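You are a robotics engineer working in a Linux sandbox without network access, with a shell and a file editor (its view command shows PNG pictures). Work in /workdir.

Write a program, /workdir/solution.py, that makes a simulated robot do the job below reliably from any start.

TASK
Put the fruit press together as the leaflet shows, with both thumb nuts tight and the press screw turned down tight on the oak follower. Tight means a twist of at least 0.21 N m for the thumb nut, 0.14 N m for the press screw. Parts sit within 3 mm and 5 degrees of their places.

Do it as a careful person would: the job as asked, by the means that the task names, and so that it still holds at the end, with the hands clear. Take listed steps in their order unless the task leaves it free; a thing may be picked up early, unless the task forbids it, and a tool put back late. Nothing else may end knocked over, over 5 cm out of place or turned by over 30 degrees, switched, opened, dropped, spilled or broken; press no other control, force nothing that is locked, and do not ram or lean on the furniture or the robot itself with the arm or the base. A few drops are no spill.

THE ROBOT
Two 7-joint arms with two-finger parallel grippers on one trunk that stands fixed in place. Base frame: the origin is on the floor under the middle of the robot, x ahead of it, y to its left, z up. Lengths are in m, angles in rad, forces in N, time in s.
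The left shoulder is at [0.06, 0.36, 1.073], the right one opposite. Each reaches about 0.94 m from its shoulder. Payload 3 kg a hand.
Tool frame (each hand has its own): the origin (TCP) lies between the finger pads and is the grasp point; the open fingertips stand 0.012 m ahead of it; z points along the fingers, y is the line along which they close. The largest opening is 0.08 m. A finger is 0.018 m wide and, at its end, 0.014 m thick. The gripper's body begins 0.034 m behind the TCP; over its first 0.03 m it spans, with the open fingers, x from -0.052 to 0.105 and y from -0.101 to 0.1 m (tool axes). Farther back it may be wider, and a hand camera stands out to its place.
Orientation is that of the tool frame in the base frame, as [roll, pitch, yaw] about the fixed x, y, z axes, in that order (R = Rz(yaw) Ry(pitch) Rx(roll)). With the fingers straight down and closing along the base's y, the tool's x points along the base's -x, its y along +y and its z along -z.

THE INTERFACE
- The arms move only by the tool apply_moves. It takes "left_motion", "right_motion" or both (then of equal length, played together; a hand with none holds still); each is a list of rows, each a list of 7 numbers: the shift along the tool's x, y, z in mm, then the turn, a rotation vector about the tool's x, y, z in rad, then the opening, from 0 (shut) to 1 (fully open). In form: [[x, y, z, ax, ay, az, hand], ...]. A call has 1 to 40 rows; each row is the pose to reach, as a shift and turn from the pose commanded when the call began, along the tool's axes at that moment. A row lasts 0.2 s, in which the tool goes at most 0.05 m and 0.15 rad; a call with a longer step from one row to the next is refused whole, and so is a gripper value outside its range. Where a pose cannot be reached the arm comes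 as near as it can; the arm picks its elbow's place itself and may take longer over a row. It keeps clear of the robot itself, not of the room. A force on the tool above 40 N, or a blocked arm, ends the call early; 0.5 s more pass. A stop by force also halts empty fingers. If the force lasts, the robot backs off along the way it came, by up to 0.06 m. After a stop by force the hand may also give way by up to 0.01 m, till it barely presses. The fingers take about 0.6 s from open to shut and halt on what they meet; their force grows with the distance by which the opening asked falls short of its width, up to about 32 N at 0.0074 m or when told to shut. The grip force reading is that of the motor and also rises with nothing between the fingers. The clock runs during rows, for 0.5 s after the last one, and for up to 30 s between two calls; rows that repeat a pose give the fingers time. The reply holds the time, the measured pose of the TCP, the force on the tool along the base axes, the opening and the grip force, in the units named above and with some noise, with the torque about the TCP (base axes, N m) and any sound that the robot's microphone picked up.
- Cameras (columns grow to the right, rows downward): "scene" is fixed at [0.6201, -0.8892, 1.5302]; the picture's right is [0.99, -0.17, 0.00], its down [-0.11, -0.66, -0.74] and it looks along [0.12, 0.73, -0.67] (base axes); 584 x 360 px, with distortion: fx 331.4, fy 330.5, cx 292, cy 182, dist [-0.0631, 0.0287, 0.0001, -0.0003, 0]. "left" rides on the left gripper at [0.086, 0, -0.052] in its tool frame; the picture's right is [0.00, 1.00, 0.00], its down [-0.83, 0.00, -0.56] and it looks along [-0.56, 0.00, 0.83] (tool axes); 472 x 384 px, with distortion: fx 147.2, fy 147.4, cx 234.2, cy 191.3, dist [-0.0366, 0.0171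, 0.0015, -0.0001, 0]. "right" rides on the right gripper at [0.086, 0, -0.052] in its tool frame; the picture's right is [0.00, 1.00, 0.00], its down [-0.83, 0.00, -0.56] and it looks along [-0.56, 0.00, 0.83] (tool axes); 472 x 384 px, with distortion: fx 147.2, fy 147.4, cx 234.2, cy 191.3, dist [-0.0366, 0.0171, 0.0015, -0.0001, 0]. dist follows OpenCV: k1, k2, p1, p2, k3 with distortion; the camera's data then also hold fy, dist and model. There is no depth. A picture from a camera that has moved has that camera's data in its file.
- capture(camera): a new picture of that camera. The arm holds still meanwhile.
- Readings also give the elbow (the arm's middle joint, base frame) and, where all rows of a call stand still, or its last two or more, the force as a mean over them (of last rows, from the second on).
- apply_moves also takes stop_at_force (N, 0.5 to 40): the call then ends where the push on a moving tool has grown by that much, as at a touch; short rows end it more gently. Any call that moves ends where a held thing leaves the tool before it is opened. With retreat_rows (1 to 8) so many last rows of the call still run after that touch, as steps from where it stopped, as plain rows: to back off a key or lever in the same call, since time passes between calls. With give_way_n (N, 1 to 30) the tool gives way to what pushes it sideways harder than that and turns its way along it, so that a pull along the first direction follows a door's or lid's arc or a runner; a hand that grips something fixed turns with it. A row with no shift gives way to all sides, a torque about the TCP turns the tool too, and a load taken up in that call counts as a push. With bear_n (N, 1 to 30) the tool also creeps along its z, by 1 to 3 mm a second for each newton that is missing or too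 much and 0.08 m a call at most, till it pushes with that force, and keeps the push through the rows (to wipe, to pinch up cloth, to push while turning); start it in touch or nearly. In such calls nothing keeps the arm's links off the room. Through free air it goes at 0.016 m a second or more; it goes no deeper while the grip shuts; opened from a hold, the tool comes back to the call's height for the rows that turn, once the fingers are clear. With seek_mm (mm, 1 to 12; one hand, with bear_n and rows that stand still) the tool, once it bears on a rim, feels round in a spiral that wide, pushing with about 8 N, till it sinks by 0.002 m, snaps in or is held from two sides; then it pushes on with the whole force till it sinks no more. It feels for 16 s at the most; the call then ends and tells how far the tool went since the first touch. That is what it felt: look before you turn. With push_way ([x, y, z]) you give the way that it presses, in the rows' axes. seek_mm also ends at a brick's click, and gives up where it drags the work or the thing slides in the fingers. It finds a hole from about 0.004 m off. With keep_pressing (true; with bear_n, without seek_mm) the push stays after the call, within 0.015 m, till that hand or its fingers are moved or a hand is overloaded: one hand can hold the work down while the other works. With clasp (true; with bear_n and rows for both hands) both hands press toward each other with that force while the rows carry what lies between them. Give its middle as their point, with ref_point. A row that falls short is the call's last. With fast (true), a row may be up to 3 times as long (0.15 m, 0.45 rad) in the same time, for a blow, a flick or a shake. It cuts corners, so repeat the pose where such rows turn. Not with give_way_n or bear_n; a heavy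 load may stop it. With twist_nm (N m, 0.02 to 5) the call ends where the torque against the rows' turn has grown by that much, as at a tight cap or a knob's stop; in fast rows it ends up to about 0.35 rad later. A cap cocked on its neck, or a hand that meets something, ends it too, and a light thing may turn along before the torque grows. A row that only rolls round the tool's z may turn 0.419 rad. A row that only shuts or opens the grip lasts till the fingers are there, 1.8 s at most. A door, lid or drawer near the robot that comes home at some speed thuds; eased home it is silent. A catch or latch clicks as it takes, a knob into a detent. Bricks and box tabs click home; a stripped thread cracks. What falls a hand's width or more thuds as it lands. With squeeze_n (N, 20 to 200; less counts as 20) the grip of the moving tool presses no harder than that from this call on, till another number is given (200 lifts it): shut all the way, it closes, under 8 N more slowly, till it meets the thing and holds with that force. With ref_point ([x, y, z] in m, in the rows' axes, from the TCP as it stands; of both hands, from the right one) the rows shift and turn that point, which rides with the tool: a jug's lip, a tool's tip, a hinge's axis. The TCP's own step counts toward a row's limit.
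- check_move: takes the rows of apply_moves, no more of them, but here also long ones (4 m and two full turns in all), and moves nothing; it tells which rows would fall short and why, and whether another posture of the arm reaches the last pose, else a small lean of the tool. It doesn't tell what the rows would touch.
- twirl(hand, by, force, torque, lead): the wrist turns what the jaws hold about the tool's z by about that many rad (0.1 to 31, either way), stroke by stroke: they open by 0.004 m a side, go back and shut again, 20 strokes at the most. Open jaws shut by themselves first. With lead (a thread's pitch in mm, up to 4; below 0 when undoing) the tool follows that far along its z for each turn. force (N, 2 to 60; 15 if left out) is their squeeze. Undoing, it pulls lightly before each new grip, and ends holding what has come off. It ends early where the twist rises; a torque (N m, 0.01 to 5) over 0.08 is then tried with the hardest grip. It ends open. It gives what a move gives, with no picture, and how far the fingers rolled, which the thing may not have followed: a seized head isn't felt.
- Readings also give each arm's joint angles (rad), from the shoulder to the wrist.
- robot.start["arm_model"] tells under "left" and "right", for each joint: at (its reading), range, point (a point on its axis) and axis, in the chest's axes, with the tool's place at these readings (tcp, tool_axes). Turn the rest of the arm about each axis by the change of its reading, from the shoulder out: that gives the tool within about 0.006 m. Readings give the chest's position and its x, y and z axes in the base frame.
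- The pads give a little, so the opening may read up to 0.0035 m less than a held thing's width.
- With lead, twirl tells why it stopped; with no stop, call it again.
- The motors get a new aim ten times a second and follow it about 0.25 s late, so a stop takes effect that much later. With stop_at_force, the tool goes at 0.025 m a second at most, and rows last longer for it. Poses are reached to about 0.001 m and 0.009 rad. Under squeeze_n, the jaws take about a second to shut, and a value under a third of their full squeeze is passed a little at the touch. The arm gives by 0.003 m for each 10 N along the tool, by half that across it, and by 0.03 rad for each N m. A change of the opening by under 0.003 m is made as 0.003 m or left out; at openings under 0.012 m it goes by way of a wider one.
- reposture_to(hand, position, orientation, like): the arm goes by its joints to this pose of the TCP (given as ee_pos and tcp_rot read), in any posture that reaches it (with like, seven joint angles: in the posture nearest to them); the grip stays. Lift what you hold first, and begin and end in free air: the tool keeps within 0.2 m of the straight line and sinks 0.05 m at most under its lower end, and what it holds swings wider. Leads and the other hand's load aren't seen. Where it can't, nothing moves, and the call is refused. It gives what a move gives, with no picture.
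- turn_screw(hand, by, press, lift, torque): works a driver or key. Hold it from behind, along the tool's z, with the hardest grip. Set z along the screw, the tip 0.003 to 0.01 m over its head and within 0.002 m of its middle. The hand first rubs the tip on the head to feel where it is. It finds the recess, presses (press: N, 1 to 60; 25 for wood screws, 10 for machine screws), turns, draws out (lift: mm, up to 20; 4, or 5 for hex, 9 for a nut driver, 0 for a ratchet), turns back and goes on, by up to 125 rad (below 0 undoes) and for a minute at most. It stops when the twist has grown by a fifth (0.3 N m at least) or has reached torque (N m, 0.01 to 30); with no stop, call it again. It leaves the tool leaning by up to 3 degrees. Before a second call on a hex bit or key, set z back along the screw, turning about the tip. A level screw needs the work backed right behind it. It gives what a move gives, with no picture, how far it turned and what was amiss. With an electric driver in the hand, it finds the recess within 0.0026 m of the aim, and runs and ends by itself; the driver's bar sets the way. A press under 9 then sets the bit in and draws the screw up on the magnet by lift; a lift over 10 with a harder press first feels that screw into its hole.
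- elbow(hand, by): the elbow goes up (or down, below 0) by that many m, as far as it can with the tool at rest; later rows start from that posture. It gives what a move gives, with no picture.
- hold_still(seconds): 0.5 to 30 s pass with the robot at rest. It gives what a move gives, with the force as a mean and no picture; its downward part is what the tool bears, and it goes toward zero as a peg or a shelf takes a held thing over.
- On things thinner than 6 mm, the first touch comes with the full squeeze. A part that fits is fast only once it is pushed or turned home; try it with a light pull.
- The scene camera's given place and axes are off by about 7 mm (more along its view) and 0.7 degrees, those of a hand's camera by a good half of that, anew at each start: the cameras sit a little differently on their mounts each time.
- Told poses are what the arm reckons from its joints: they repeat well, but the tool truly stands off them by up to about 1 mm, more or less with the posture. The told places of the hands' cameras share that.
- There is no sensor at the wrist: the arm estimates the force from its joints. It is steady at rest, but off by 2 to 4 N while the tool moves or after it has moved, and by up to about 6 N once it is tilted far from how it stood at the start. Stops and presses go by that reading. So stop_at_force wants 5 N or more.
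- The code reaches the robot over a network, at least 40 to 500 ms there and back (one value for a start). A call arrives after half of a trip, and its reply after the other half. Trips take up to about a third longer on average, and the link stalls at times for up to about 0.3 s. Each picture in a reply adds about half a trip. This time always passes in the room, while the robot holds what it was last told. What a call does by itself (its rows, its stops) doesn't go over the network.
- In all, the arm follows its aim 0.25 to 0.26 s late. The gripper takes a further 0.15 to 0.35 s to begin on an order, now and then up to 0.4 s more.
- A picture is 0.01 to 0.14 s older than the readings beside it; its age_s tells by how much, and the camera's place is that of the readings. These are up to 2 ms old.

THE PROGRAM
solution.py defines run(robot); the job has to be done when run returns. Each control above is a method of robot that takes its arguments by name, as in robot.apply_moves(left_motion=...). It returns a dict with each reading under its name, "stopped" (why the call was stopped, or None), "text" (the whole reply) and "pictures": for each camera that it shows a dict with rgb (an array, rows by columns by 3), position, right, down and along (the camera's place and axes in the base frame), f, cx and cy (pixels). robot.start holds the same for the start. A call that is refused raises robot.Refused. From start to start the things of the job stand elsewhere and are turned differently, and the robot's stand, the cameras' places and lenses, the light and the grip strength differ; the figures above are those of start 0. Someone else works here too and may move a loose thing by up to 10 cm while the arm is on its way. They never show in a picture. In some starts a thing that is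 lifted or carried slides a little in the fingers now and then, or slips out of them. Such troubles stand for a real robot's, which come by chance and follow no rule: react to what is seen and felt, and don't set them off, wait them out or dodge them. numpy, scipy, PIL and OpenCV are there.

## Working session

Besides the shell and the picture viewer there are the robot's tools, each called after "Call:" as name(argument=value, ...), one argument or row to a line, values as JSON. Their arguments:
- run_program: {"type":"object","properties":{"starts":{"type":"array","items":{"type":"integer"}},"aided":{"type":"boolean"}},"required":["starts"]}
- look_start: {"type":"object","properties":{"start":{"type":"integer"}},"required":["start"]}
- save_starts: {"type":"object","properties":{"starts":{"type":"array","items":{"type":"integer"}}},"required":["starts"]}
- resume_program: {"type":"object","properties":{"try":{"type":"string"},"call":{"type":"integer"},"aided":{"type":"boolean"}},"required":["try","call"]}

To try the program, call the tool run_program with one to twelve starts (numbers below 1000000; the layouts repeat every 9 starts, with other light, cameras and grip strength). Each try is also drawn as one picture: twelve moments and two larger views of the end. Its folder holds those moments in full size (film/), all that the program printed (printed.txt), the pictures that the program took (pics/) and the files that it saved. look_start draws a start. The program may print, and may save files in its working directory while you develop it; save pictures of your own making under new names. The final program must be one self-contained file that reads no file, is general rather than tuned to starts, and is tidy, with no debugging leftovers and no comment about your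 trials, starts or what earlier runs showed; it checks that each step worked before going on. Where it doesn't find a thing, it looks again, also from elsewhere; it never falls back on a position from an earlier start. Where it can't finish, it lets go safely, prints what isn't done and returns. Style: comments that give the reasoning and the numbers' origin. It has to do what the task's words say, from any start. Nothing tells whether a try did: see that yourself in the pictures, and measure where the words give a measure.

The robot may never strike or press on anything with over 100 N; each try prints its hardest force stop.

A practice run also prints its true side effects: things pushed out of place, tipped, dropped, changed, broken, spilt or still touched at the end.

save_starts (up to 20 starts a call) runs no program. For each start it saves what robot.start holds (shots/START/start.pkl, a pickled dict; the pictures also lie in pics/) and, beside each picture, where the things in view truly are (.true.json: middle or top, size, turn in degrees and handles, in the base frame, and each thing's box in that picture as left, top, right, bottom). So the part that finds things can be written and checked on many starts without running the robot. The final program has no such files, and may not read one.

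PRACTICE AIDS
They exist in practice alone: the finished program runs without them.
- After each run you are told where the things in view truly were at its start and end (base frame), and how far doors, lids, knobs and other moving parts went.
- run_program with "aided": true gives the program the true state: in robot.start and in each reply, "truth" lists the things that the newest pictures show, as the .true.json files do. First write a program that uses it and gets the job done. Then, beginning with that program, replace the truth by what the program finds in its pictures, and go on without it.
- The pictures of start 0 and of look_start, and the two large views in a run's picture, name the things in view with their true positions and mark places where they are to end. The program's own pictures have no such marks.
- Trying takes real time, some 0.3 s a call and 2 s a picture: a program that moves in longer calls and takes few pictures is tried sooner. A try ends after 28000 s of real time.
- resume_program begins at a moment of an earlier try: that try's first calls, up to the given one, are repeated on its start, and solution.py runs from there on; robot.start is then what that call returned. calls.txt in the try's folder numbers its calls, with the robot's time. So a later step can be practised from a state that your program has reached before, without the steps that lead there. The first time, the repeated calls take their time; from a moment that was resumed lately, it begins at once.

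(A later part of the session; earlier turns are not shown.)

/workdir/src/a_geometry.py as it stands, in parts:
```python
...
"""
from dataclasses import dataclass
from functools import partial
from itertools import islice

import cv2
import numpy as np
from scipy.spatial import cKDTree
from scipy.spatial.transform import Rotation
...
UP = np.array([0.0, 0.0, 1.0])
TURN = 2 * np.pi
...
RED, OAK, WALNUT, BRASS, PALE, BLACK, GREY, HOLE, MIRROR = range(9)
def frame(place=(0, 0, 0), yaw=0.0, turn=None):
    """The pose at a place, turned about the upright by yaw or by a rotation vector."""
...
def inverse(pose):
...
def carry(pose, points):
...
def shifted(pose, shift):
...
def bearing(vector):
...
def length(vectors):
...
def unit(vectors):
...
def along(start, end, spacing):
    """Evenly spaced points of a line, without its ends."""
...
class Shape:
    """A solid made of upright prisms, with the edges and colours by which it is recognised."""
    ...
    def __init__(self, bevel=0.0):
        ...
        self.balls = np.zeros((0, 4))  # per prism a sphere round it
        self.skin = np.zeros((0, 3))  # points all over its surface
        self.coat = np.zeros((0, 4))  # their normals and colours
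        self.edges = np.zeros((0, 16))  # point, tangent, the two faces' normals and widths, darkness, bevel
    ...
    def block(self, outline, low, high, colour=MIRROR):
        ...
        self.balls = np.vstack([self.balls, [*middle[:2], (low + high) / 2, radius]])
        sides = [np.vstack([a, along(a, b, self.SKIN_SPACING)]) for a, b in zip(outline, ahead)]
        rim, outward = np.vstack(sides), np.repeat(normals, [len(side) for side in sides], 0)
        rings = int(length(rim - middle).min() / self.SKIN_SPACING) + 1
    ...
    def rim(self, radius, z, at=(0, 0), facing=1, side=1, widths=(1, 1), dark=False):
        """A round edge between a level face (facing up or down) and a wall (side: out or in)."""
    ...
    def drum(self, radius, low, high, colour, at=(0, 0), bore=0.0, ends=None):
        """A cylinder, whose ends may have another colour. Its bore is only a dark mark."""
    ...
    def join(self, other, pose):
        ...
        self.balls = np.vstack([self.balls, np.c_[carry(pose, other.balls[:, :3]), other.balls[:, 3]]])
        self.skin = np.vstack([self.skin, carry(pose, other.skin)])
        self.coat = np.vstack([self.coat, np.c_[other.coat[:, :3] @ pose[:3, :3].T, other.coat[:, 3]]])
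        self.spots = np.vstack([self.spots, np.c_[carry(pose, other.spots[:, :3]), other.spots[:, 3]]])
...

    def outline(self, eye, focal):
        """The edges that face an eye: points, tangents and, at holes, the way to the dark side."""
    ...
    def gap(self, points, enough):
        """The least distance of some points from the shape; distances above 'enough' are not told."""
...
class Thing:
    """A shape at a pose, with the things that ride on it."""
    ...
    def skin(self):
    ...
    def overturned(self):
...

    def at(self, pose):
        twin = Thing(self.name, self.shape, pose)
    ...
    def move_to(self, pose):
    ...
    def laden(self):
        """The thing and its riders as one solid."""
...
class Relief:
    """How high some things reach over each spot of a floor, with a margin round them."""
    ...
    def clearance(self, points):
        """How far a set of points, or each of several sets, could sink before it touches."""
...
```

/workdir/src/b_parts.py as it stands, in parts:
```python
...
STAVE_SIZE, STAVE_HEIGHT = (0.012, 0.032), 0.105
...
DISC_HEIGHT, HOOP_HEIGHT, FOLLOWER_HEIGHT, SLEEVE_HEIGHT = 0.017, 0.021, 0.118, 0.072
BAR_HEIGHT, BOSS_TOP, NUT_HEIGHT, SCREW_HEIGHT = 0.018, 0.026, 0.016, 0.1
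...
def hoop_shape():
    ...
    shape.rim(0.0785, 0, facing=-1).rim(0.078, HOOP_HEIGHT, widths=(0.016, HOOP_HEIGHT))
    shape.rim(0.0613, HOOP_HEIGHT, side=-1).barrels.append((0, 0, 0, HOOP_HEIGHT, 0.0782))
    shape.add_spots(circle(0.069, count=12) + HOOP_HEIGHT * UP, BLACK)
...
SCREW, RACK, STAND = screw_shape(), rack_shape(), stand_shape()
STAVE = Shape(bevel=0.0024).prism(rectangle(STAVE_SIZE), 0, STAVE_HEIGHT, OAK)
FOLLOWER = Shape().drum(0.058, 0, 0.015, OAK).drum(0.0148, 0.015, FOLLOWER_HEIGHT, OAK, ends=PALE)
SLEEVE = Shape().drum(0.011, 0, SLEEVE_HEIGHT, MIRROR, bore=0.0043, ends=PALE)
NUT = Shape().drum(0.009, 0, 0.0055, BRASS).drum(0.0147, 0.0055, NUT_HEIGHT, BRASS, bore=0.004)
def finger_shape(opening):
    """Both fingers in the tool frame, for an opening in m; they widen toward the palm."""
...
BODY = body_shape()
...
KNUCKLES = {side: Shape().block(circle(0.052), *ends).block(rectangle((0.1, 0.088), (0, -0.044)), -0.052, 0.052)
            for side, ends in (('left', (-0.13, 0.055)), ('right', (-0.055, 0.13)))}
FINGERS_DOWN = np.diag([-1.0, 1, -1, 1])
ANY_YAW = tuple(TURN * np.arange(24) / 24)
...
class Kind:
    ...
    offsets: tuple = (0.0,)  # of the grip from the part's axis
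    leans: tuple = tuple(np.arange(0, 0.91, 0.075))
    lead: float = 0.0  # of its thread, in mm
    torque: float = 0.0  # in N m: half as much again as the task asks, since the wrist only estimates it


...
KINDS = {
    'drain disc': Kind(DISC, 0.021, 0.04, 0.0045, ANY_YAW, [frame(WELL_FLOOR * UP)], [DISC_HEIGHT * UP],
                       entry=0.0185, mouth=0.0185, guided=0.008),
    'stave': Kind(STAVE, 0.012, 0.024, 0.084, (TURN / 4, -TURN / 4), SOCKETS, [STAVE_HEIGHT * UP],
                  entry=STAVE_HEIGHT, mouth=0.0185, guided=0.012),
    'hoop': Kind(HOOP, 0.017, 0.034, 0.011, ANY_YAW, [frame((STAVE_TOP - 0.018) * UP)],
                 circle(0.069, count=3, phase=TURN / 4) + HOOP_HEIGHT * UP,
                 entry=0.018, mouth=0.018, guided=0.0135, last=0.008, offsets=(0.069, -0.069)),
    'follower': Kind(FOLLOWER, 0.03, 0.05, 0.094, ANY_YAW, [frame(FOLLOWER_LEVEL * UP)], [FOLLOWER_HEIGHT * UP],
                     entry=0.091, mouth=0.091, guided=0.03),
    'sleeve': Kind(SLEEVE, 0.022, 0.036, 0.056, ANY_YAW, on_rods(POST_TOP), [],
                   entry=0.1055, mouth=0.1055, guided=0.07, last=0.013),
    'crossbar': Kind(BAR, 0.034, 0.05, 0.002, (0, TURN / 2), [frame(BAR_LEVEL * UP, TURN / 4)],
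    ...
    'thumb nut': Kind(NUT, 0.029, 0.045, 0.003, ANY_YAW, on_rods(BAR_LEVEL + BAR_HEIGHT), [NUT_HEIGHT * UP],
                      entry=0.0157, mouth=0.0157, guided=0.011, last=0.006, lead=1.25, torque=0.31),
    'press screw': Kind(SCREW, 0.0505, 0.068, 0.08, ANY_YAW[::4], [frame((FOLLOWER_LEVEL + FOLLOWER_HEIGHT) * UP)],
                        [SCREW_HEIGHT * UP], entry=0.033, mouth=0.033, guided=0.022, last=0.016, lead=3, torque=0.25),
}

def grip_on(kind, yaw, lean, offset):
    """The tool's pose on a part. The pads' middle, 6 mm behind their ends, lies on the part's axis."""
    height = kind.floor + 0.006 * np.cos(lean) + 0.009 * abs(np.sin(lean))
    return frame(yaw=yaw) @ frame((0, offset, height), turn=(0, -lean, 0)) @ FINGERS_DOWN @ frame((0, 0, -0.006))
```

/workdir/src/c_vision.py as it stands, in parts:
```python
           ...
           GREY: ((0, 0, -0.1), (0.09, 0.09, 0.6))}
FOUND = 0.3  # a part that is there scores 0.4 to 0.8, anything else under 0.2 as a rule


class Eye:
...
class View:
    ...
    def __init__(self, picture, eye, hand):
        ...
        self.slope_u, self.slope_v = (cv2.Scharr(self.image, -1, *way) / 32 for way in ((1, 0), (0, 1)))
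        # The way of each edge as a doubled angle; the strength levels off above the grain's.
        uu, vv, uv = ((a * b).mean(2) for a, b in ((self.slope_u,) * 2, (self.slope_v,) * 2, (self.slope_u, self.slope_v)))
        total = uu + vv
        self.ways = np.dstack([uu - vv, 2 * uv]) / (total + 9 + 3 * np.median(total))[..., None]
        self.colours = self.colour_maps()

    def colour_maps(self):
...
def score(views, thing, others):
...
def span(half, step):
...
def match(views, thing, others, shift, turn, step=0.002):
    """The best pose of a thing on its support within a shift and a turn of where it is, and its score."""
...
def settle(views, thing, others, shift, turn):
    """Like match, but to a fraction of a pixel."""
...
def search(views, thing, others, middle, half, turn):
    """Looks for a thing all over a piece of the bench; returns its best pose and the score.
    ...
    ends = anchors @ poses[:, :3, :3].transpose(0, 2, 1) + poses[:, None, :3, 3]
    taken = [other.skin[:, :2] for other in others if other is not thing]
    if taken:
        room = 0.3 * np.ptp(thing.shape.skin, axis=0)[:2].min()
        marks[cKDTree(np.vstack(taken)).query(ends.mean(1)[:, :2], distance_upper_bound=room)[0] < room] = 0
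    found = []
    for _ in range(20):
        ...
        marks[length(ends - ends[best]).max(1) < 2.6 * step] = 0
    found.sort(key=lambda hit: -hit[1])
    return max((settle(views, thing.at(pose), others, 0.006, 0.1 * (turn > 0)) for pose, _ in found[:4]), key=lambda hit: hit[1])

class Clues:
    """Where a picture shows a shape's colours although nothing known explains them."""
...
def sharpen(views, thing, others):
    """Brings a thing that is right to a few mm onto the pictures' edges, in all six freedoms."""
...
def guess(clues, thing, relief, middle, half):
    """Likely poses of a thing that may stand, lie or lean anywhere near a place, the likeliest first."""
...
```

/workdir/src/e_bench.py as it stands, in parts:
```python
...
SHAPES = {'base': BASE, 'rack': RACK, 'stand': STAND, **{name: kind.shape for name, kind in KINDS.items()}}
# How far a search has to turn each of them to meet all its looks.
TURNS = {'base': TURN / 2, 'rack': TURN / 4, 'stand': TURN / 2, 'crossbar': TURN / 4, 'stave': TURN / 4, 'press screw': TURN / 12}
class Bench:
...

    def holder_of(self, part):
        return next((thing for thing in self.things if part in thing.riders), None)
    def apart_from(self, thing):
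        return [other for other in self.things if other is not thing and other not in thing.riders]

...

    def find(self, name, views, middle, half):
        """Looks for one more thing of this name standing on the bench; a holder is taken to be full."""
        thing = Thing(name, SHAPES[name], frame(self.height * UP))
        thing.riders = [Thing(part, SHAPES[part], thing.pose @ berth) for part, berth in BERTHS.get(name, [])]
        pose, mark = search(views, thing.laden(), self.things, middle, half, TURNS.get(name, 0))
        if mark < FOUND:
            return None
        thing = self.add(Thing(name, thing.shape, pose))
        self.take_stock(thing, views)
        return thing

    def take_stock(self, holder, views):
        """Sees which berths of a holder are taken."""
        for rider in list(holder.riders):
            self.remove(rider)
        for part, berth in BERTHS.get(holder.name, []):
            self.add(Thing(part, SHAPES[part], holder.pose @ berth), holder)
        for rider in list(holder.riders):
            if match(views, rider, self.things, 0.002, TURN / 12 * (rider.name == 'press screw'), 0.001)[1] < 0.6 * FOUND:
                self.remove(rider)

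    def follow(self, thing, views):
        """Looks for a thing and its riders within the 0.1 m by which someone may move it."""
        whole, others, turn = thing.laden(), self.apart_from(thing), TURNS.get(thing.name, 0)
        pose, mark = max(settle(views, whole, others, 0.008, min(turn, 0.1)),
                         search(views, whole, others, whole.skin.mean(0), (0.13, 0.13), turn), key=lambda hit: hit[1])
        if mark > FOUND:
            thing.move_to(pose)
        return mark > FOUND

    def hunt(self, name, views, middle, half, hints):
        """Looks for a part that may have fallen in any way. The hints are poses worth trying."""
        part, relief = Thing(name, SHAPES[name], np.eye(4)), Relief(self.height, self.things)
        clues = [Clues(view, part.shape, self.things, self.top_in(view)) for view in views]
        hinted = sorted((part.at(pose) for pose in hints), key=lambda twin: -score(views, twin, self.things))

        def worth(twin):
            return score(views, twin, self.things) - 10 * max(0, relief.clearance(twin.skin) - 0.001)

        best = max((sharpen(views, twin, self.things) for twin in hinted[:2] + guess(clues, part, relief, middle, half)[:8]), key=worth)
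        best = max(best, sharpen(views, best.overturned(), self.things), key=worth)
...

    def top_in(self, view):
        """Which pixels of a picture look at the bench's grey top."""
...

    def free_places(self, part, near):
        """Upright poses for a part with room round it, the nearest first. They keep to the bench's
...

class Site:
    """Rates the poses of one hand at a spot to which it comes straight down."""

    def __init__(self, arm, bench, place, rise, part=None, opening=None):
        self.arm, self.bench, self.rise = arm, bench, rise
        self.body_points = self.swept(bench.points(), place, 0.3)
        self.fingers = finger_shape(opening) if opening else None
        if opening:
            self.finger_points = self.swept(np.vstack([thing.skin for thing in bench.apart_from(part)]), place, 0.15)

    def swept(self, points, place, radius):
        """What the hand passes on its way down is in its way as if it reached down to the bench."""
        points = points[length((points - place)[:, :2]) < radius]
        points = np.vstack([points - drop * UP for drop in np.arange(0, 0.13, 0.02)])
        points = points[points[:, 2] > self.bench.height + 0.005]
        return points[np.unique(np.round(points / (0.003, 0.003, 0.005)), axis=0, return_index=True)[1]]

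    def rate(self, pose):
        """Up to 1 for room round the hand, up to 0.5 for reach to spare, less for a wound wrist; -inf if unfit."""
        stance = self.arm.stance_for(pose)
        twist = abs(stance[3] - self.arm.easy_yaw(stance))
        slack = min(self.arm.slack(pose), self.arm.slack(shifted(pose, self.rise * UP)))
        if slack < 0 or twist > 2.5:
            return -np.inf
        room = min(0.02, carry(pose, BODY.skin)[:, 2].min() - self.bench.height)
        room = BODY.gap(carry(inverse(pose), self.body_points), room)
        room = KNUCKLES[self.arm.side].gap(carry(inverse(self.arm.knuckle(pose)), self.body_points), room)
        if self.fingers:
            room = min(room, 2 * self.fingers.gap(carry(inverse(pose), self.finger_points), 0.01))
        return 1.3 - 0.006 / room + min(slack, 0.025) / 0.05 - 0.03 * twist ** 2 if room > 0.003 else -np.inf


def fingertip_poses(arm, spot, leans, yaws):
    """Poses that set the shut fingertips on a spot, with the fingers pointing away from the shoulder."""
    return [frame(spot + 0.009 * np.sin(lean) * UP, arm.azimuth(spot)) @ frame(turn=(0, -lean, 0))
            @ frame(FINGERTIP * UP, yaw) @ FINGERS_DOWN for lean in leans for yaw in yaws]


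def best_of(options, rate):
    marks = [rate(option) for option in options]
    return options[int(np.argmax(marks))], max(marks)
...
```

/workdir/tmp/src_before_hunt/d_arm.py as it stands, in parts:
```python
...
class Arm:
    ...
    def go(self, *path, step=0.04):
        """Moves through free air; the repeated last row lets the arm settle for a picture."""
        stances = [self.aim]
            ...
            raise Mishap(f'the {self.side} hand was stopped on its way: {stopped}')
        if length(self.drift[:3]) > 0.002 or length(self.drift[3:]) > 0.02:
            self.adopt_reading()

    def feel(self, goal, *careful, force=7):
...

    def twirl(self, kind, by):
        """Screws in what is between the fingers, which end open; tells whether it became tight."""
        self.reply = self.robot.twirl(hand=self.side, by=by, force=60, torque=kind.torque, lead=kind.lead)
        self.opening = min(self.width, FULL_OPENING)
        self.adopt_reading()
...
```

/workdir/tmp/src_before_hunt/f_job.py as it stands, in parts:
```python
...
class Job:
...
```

```bash
cd /workdir; cp -r src tmp/src_023; python3 - <<'E'
import sys; sys.path.insert(0,'dev'); from ed import sub
sub('a_geometry.py',
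"from dataclasses import dataclass\nfrom functools import partial\nfrom itertools import islice\n",
"from dataclasses import dataclass, replace\nfrom functools import cached_property, partial\nfrom itertools import chain, islice, product\n",
"from scipy.spatial import cKDTree","from scipy.spatial import ConvexHull, cKDTree",
"        self.skin = np.zeros((0, 3))  # points all over its surface\n",
"        self.corners = np.zeros((0, 3))\n        self.skin = np.zeros((0, 3))  # points all over its surface\n",
"        sides = [np.vstack([a, along(a, b, self.SKIN_SPACING)]) for a, b in zip(outline, ahead)]\n",
"        self.corners = np.vstack([self.corners, outline + low * UP, outline + high * UP])\n        sides = [np.vstack([a, along(a, b, self.SKIN_SPACING)]) for a, b in zip(outline, ahead)]\n",
"        self.skin = np.vstack([self.skin, carry(pose, other.skin)])\n",
"        self.corners = np.vstack([self.corners, carry(pose, other.corners)])\n        self.skin = np.vstack([self.skin, carry(pose, other.skin)])\n",
"    def outline(self, eye, focal):",
'''    @cached_property
    def rests(self):
        """The ways that may point down when the shape lies on a level top: its centre is then over a face."""
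        planes, centre = ConvexHull(self.corners).equations, self.skin.mean(0)
        feet = centre - planes[:, :3] * (planes @ [*centre, 1])[:, None]
        return np.unique(planes[(feet @ planes[:, :3].T + planes[:, 3]).max(1) < 1e-6, :3].round(5), axis=0)

    def outline(self, eye, focal):''',
"    def at(self, pose):",
'''    def resting(self, down, floor):
        """The thing, tipped about its middle till one of its own ways points down, and set on a floor."""
        tip = Rotation.align_vectors([-UP], [self.pose[:3, :3] @ down])[0].as_rotvec()
        pose = frame(self.middle, turn=tip) @ shifted(self.pose, -self.middle)
        return self.at(shifted(pose, (floor - carry(pose, self.shape.corners)[:, 2].min()) * UP))

    def at(self, pose):''')
sub('b_parts.py',
"    shape.rim(0.0613, HOOP_HEIGHT, side=-1).barrels",
"    shape.rim(0.0745, 0, facing=-1, side=-1, widths=(0.004, 0.018)).rim(0.0613, 0.018, facing=-1, side=-1, widths=(0, 0))\n    shape.rim(0.0613, HOOP_HEIGHT, side=-1).barrels",
"SLEEVE = Shape().drum(0.011, 0, SLEEVE_HEIGHT, MIRROR, bore=0.0043, ends=PALE)","SLEEVE = Shape().drum(0.011, 0, SLEEVE_HEIGHT, MIRROR, bore=0.0043)",
"    torque: float = 0.0  # in N m: half as much again as the task asks, since the wrist only estimates it\n",
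'''    torque: float = 0.0  # in N m, at which the task calls it tight
    reversible: bool = False  # whether it is the same either way up
    stands: bool = True  # whether it can be stood on the bench
    pinches: tuple = ()  # more ways to take it when it has fallen: height on its axis, width there, yaws

    def grip(self, yaw, lean, offset):
        """The grip that keeps the fingertips' lowest corner at the floor's height."""
        return grip_at(self.floor + 0.006 * np.cos(lean) + 0.009 * abs(np.sin(lean)), yaw, lean, offset)


def grip_at(height, yaw, lean, offset):
    """The tool's pose on a part. The pads' middle, 6 mm behind their ends, lies at that height on the part."""
    return frame(yaw=yaw) @ frame((0, offset, height), turn=(0, -lean, 0)) @ FINGERS_DOWN @ frame((0, 0, -0.006))
''',
"entry=STAVE_HEIGHT, mouth=0.0185, guided=0.012),",
"""entry=STAVE_HEIGHT, mouth=0.0185, guided=0.012, reversible=True,
                  pinches=tuple((z, width, (yaw, yaw + TURN / 2)) for z in (0.015, 0.035, 0.0525, 0.07, 0.09)
                                for width, yaw in zip(STAVE_SIZE, (TURN / 4, 0)))),""",
"guided=0.0135, last=0.008","guided=0.0155, last=0.008",
"entry=0.091, mouth=0.091, guided=0.03),","entry=0.091, mouth=0.091, guided=0.03, pinches=((0.07, 0.03, ANY_YAW),)),",
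"entry=0.1055, mouth=0.1055, guided=0.07, last=0.013),",
"""entry=0.1055, mouth=0.1055, guided=0.07, last=0.013, reversible=True,
                   pinches=tuple((z, 0.022, ANY_YAW) for z in (0.008, 0.02, 0.036, 0.052))),""",
"lead=1.25, torque=0.31),","lead=1.25, torque=0.21),",
"0.08, ANY_YAW[::4],","0.08, ANY_YAW[::2],",
"[SCREW_HEIGHT * UP], entry=0.033, mouth=0.033, guided=0.022, last=0.016, lead=3, torque=0.25),",
"""[SCREW_HEIGHT * UP], entry=0.033, mouth=0.033, guided=0.022, last=0.016, lead=3, torque=0.14,
                        stands=False, pinches=((0.06, 0.012, ANY_YAW[::2]),)),""",
)
s=open('src/b_parts.py').read(); s=s[:s.index('\n\ndef grip_on')]+'''

def righted(part):
    """The same part, told the right way up if both its ends are alike."""
    return part.overturned() if KINDS[part.name].reversible and part.tilt > TURN / 4 else part
'''; open('src/b_parts.py','w').write(s)
sub('c_vision.py',
'''        # The way of each edge as a doubled angle; the strength levels off above the grain's.
        uu, vv, uv = ((a * b).mean(2) for a, b in ((self.slope_u,) * 2, (self.slope_v,) * 2, (self.slope_u, self.slope_v)))
        total = uu + vv
        self.ways = np.dstack([uu - vv, 2 * uv]) / (total + 9 + 3 * np.median(total))[..., None]
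        self.colours = self.colour_maps()
''',
'''        self.ways, self.colours = self.edge_map(), self.colour_maps()

    def edge_map(self):
        """The way of each edge as a doubled angle; the strength levels off above the grain's.

        Colour counts double, since wood and bench differ more in colour than in brightness.
        """
        level = self.image.mean(2, keepdims=True)
        image = level + 2 * cv2.GaussianBlur(self.image - level, (0, 0), 0.7)
        u, v = (cv2.Scharr(image, -1, *way) / 32 for way in ((1, 0), (0, 1)))
        uu, vv, uv = (u * u).mean(2), (v * v).mean(2), (u * v).mean(2)
        return np.dstack([uu - vv, 2 * uv]) / (uu + vv + 1 + 4 * np.percentile(uu + vv, 25))[..., None]
''',
"FOUND = 0.3  # a part that is there scores 0.4 to 0.8, anything else under 0.2 as a rule\n",
"FOUND = 0.3  # a part that is there scores 0.4 to 0.8, anything else under 0.2 as a rule\nSTILL_THERE = 0.18  # where a part is expected, less proof will do\n")
E
python3 -c "import scipy; print(scipy.__version__)"; cat > tmp/q.py <<'E'
exec(open('/workdir/dev/vt.py').read())
for n,k in KINDS.items(): print(n, np.unique(np.degrees(np.arccos(-k.shape.rests[:,2])).round(),return_counts=True))
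t=Thing('stave',STAVE,frame((0.7,0,0.8),turn=(1.3,0.2,0.4))); print(t.resting(np.array([0,-1.,0]),0.74).pose, t.pose)
E
python3 tmp/q.py
```

```text
1.16.1
drain disc (array([  0.,  90., 180.]), array([ 1, 24,  1]))
stave (array([  0.,  90., 180.]), array([1, 4, 1]))
hoop (array([  0.,  90., 180.]), array([ 1, 16,  1]))
follower (array([  0., 113., 180.]), array([ 1, 24,  1]))
sleeve (array([  0.,  90., 180.]), array([ 1, 24,  1]))
crossbar (array([  0.,  90., 180.]), array([1, 4, 1]))
thumb nut (array([  0.,  90., 180.]), array([ 1, 24,  1]))
press screw (array([  0.,  76.,  77., 180.]), array([1, 9, 6, 1]))
[[ 0.9218 -0.      0.3876  0.6988]
 [ 0.3876 -0.     -0.9218  0.0015]
 [ 0.      1.      0.      0.756 ]
 [ 0.      0.      0.      1.    ]] [[ 0.9148 -0.1746  0.3642  0.7   ]
 [ 0.3962  0.2118 -0.8934  0.    ]
 [ 0.0789  0.9616  0.2629  0.8   ]
 [ 0.      0.      0.      1.    ]]
```

```bash
cd /workdir; python3 - <<'E'
import sys; sys.path.insert(0,'dev'); from ed import sub
sub('d_arm.py',
'''        """Moves through free air; the repeated last row lets the arm settle for a picture."""''',
'''        """Moves through free air and tells whether it got there. The repeated last row lets the arm settle."""''',
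'''        if length(self.drift[:3]) > 0.002 or length(self.drift[3:]) > 0.02:
            self.adopt_reading()
''','''        short = max(length(self.drift[:3]) / 0.002, length(self.drift[3:]) / 0.02)
        if short > 1:
            self.adopt_reading()
        return short < 3
''',
'''    def twirl(self, kind, by):
        """Screws in what is between the fingers, which end open; tells whether it became tight."""
        self.reply = self.robot.twirl(hand=self.side, by=by, force=60, torque=kind.torque, lead=kind.lead)
''','''    def twirl(self, by, torque, lead):
        """Screws in what is between the fingers, which end open; tells whether the torque was reached."""
        self.reply = self.robot.twirl(hand=self.side, by=by, force=60, torque=torque, lead=lead)
''')

s=open('src/e_bench.py').read()
a=s.index("    def find(self"); b=s.index("    def top_in")
s=s[:a]+'''    def find(self, name, views, middle, half):
        """Looks for one more thing of this name that stands on the bench; a holder may be full or empty."""
        thing = Thing(name, SHAPES[name], frame(self.height * UP))
        full = [Thing(part, SHAPES[part], thing.pose @ berth) for part, berth in BERTHS.get(name, [])]
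        for thing.riders in [full, []] if full else [[]]:
            pose, mark = search(views, thing.laden(), self.things, middle, half, TURNS.get(name, 0))
            if mark > FOUND:
                self.take_stock(self.add(Thing(name, thing.shape, pose)), views)
                return True
        return False

    def take_stock(self, holder, views):
        """Sees which berths of a holder are taken."""
        for part, berth in BERTHS.get(holder.name, []):
            self.add(Thing(part, SHAPES[part], holder.pose @ berth), holder)
        for rider in list(holder.riders):
            if self.turn_in_berth(rider, views) < STILL_THERE:
                self.remove(rider)

    def turn_in_berth(self, part, views):
        """Scores a part in its berth. Only the screw is free to turn there, and is turned as the pictures show."""
        pose, mark = match(views, part, self.things, 0.002, TURN / 12 * (part.shape is SCREW), 0.001)
        part.pose = shifted(pose, part.place - pose[:3, 3])
        return mark

    def follow(self, thing, views):
        """Looks for a thing and its riders within the 0.1 m by which someone may move it."""
        whole, others, turn = thing.laden(), self.apart_from(thing), TURNS.get(thing.name, 0)
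        stayed = settle(views, whole, others, 0.008, min(turn, 0.1))
        went = search(views, whole, others, whole.skin.mean(0), (0.13, 0.13), turn)
        pose, mark = went if went[1] > max(FOUND, stayed[1] + 0.03) else stayed
        if mark > STILL_THERE:
            thing.move_to(pose)
        return mark > STILL_THERE

    def refresh(self, views, place):
        """Brings up to date what stands round a place, so that it is not taken for a missing part."""
        for thing in self.things:
            if not self.holder_of(thing) and length((thing.place - place)[:2]) < 0.25:
                if score(views, thing.laden(), self.apart_from(thing)) < FOUND:
                    self.follow(thing, views)
        for name in BERTHS:
            if len(self.named(name)) < ON_BENCH.count(name):
                self.find(name, views, place, (0.2, 0.2))

    def vacancies(self, name):
        """The empty berths and seats for a kind of part: holder and pose."""
        spots = [(holder, holder.pose @ berth) for holder in self.things
                 for part, berth in BERTHS.get(holder.name, []) if part == name]
        spots += [(self.base, seat) for seat in self.base.pose @ KINDS[name].seats]
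        return [(holder, pose) for holder, pose in spots
                if all(length((rider.place - pose[:3, 3])[:2]) > 0.01 for rider in holder.riders if rider.name == name)]

    def hunt(self, name, views, middle, half, *hints):
        """Looks for a part that may have fallen in any way; returns the likeliest and its worth."""
        part, relief = Thing(name, SHAPES[name], np.eye(4)), Relief(self.height, self.things)
        clues = [Clues(view, part.shape, self.things, self.top_in(view)) for view in views]

        def worth(twin):
            """The score, less for floating and for sinking into the bench or into other things."""
            skin = twin.skin
            sunk = -min(thing.shape.gap(carry(inverse(thing.pose), skin), -0.002) for thing in self.things) - 0.002
            return (score(views, twin, self.things) - 10 * max(0, relief.clearance(skin) - 0.001)
                    - 50 * max(0, self.height - 0.001 - skin[:, 2].min()) - 30 * min(sunk, 0.005))

        def at_rest(twin):
            laid = twin.resting(part.shape.rests[(part.shape.rests @ twin.pose[2, :3]).argmin()], self.height)
            if twin.middle[2] > laid.middle[2] + 0.005:
                laid.pose = shifted(laid.pose, (twin.middle - laid.middle) * UP)
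            return laid.at(settle(views, laid, self.things, 0.004, 0.1)[0])

        rough = [*hints, *guess(clues, part, relief, middle, half)[:8]]
        best = max((sharpen(views, twin, self.things) for twin in rough), key=worth)
        free = [sharpen(views, twin, self.things) for twin in (best, best.overturned())]
        # A pose with fewer freedoms fits a little less well, and is the likelier all the same.
        found = [(twin, worth(twin)) for twin in free] + [(twin, worth(twin) + 0.05) for twin in map(at_rest, free)]
        for _, pose in self.vacancies(name):
            if length((pose[:3, 3] - middle)[:2]) < half:
                twin = part.at(pose)
                found.append((twin, self.turn_in_berth(twin, views) + 0.05))
        return max(found, key=lambda hit: hit[1])

    def adopt(self, part):
        """Adds a part that was hunted down: to its holder if it has fallen into a berth or onto a seat."""
        part, kind = righted(part), KINDS[part.name]
        if part.name not in TURNS:
            # A round part is told with its y level, so that a grip across it can be level too.
            part.pose = part.pose @ frame(yaw=bearing(part.pose[2]))
        for holder, pose in self.vacancies(part.name):
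            off = part.place - pose[:3, 3]
            if part.tilt < 0.1 and length(off[:2]) < 0.003 and abs(off[2]) < (kind.guided if kind.lead else 0.003):
                return self.add(Thing(part.name, part.shape, shifted(part.pose, off * (-1, -1, 0))), holder)
        return self.add(Thing(part.name, part.shape, part.pose))

'''+s[b:]
a=s.index("    def free_places"); b=s.index("\n\n# ----",a)
s=s[:a]+'''    def free_places(self, part, shoulder):
        """Places to which a part can be moved as it lies, each with the poses that fit there; the roomy and
        near ones first. They keep to the bench's first 0.33 m: farther back stand the leaflet and whatever else."""
        others = cKDTree(np.vstack([thing.skin[:, :2] for thing in self.apart_from(part)]))
        grid = product(np.arange(0.08, 0.3, 0.03), np.arange(self.ends[0] + 0.1, self.ends[1] - 0.1, 0.03), [0])
        places, middle = carry(self.front, list(grid)), part.middle
        merit = np.minimum(others.query(places[:, :2])[0], 0.1) - 0.2 * length(places - shoulder)
        for place in places[np.argsort(-merit)]:
            twins = [part.at(frame(place * (1, 1, 0), yaw) @ shifted(part.pose, middle * (-1, -1, 0))) for yaw in ANY_YAW]
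            poses = [twin.pose for twin in twins if abs(self.depth(twin.skin) - 0.175).max() < 0.155
                     and others.query(twin.skin[::3, :2])[0].min() > 0.025]
            if poses:
                yield place, poses
'''+s[b:]
a=s.index("class Site:")
s=s[:a]+'''class Site:
    """Rates the poses of one hand at a spot to which it comes straight down."""

    def __init__(self, arm, bench, place, rise, part=None, opening=None):
        self.arm, self.bench, self.rise = arm, bench, rise
        self.body_points = self.swept(bench.points(), place, 0.3)
        self.fingers = finger_shape(opening) if part else None
        if part:
            self.finger_points = self.swept(np.vstack([thing.skin for thing in bench.apart_from(part)]), place, 0.15)

    def swept(self, points, place, radius):
        """What the hand passes on its way down is in its way as if it reached down to the bench."""
        points = points[length((points - place)[:, :2]) < radius]
        points = np.vstack([points - drop * UP for drop in np.arange(0, 0.13, 0.02)])
        points = points[points[:, 2] > self.bench.height + 0.005]
        return points[np.unique(np.round(points / (0.003, 0.003, 0.005)), axis=0, return_index=True)[1]]

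    def rate(self, pose):
        """Up to 1 for room round the hand, up to 0.5 for reach to spare, less for a wound wrist; -inf if unfit."""
        room = min(0.02, self.bench.gap_under(BODY, pose))
        if room < LEAST_ROOM or (self.fingers and self.bench.gap_under(self.fingers, pose) < 0.0012):
            return -np.inf
        stance = self.arm.stance_for(pose)
        twist = abs(stance[3] - self.arm.easy_yaw(stance))
        slack = min(self.arm.slack(pose), self.arm.slack(shifted(pose, self.rise * UP)))
        if slack < 0 or twist > 2.5:
            return -np.inf
        room = BODY.gap(carry(inverse(pose), self.body_points), room)
        room = KNUCKLES[self.arm.side].gap(carry(inverse(self.arm.knuckle(pose)), self.body_points), room)
        if self.fingers:
            room = min(room, 2 * self.fingers.gap(carry(inverse(pose), self.finger_points), 0.01))
        return 1.3 - 0.006 / room + min(slack, 0.025) / 0.05 - 0.03 * twist ** 2 if room > LEAST_ROOM else -np.inf


def fingertip_poses(arm, spot, leans, yaws):
    """Poses that set the shut fingertips on a spot, with the fingers pointing away from the shoulder."""
    return [frame(spot + 0.009 * np.sin(lean) * UP, arm.azimuth(spot)) @ frame(turn=(0, -lean, 0))
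            @ frame(FINGERTIP * UP, yaw) @ FINGERS_DOWN for lean in leans for yaw in yaws]


def best_of(options, rate):
    marks = [rate(option) for option in options]
    return options[int(np.argmax(marks))], max(marks)


@dataclass
class Plan:
    """An arm takes a part with a grip, and brings it to a goal."""

    mark: float = -np.inf
    arm: Arm = None
    part: Thing = None
    grip: np.ndarray = None
    width: float = 0.0
    opening: float = 0.0
    goal: np.ndarray = None

    def __bool__(self):
        return bool(np.isfinite(self.mark))


def plan_seat(arm, bench, part, seat):
    """The best grip with which this arm can take a part and lower it onto a seat.

    The part is symmetric, so only the hand's lean and offset have to be the same at both ends;
    the plan's goal is the seat, turned as it suits the hand there.
    """
    kind = KINDS[part.name]
    source = Site(arm, bench, part.middle, 0.05, part, kind.opening)
    target = Site(arm, bench, seat[:3, 3], kind.entry - kind.last + 0.018)
    best = Plan()
    for lean in sorted(span(0.9, 0.075), key=abs):
        # No grip rates over 3, so the search ends when the lean alone costs more than is to be won.
        if best.mark > 3 - 1.5 * abs(lean):
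            break
        for offset in kind.offsets:
            grips = [kind.grip(yaw, lean, offset) for yaw in kind.yaws]
            first, first_mark = best_of(grips, lambda grip: source.rate(part.pose @ grip) - slant(part.pose @ grip))
            if np.isfinite(first_mark):
                second, second_mark = best_of(grips, lambda grip: target.rate(shifted(seat, kind.last * UP) @ grip))
                mark = first_mark + second_mark - 1.5 * abs(lean)
                if mark > best.mark:
                    best = Plan(mark, arm, part, first, kind.width, kind.opening, seat @ second @ inverse(first))
    return best


def slant(pose):
    """What it costs that the fingers do not close level; beyond 30 degrees they cannot come from above."""
    return abs(pose[2, 1]) if abs(pose[2, 1]) < 0.5 and pose[2, 2] < -0.45 else np.inf


def pinches(arm, bench, part):
    """All the ways in which this arm can take a part as it lies, as plans without a goal."""
    kind = KINDS[part.name]
    for height, width, yaws in (kind.floor + 0.009, kind.width, kind.yaws), *kind.pinches:
        opening = width + kind.opening - kind.width
        site = Site(arm, bench, part.middle, 0.05, part, opening)
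        for yaw, lean, offset in product(yaws, span(TURN / 2, 0.1), kind.offsets):
            pose = part.pose @ grip_at(height, yaw, lean, offset)
            # On a low part the pads' corners have to do, so the hand may stay up to 0.01 m higher.
            for lift in np.arange(0, 0.011, 0.002) if np.isfinite(slant(pose)) else []:
                mark = site.rate(shifted(pose, lift * UP)) - slant(pose) - 40 * lift
                if np.isfinite(mark):
                    yield Plan(mark, arm, part, inverse(part.pose) @ shifted(pose, lift * UP), width, opening)
                    break


def lies(bench, plan):
    """The ways in which a part held so can be laid on the bench, the more upright the better."""
    part, across = plan.part, plan.grip[:3, 1]
    for down in part.shape.rests[(abs(part.shape.rests @ across) < 0.15) & (part.shape.rests @ plan.grip[:3, 2] > 0.3)]:
        down = unit(down - across * (down @ across))
        tilt = righted(part.resting(down, 0)).tilt
        # A part lower than 0.035 m may be let go a little askew, and rocks into place.
        for skew in span(0.2, 0.1) if np.ptp(part.shape.corners @ down) < 0.035 else [0]:
            pose = part.resting(Rotation.from_rotvec(skew * across).apply(down), bench.height).pose
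            room = min(0.02, bench.gap_under(BODY, pose @ plan.grip))
            if room > LEAST_ROOM and (KINDS[part.name].stands or tilt > 1):
                steep = -(pose @ plan.grip)[2, 2] - (part.pose @ plan.grip)[2, 2]
                yield replace(plan, mark=plan.mark - 0.006 / room - 4 * tilt - 2 * abs(skew) + 3 * steep, goal=pose)


def landings(bench, plan):
    """The plan, with its goal moved to free places of the bench at which the hand has room too."""
    part = plan.part.at(plan.goal)
    for place, poses in islice(bench.free_places(part, plan.arm.shoulder), 0, 40, 4):
        site = Site(plan.arm, bench, place, 0.05, part, plan.opening)
        plans = [replace(plan, mark=site.rate(pose @ plan.grip), goal=pose) for pose in poses]
        yield from sorted(filter(None, plans), key=lambda landing: -landing.mark)[::2]
'''
open('src/e_bench.py','w').write(s)
sub('e_bench.py',
"# How far a search has","ON_BENCH = ['rack', 'rack', 'stand', 'hoop', 'drain disc', 'follower', 'crossbar', 'thumb nut', 'thumb nut']\n# How far a search has",
"    def holder_of(self","    def seated(self, name):\n        return [thing for thing in self.base.riders if thing.name == name]\n\n    def lacks(self, name):\n        return len(self.named(name)) < len(KINDS[name].seats)\n\n    def holder_of(self",
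"if other is not thing and other not in thing.riders]","if other is not thing.original and other not in thing.riders]",
"    def find(self, name",'''    def gap_under(self, shape, pose):
        return (shape.corners @ pose[2, :3]).min() + pose[2, 3] - self.height

    def find(self, name''',
"class Site:","LEAST_ROOM = 0.003  # between the hand's body and anything else; the fingers make do with half of it\n\n\nclass Site:")
sub('b_parts.py',"    leans: tuple = tuple(np.arange(0, 0.91, 0.075))\n","")
sub('c_vision.py',
'''    taken = [other.skin[:, :2] for other in others if other is not thing]
    if taken:
        room = 0.3 * np.ptp(thing.shape.skin, axis=0)[:2].min()
        marks[cKDTree(np.vstack(taken)).query(ends.mean(1)[:, :2], distance_upper_bound=room)[0] < room] = 0
''','''    taken = cKDTree(np.vstack([other.skin[:, :2] for other in others] + [np.zeros(2)]))
    room = 0.3 * np.ptp(thing.shape.skin, axis=0)[:2].min()
    marks[taken.query(ends.mean(1)[:, :2], distance_upper_bound=room)[0] < room] = 0
''',
'''    found.sort(key=lambda hit: -hit[1])
''','''    found.sort(key=lambda hit: -hit[1] * (taken.query(thing.at(hit[0]).middle[:2])[0] > room))
''')
E
```

```text
(no output)
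```

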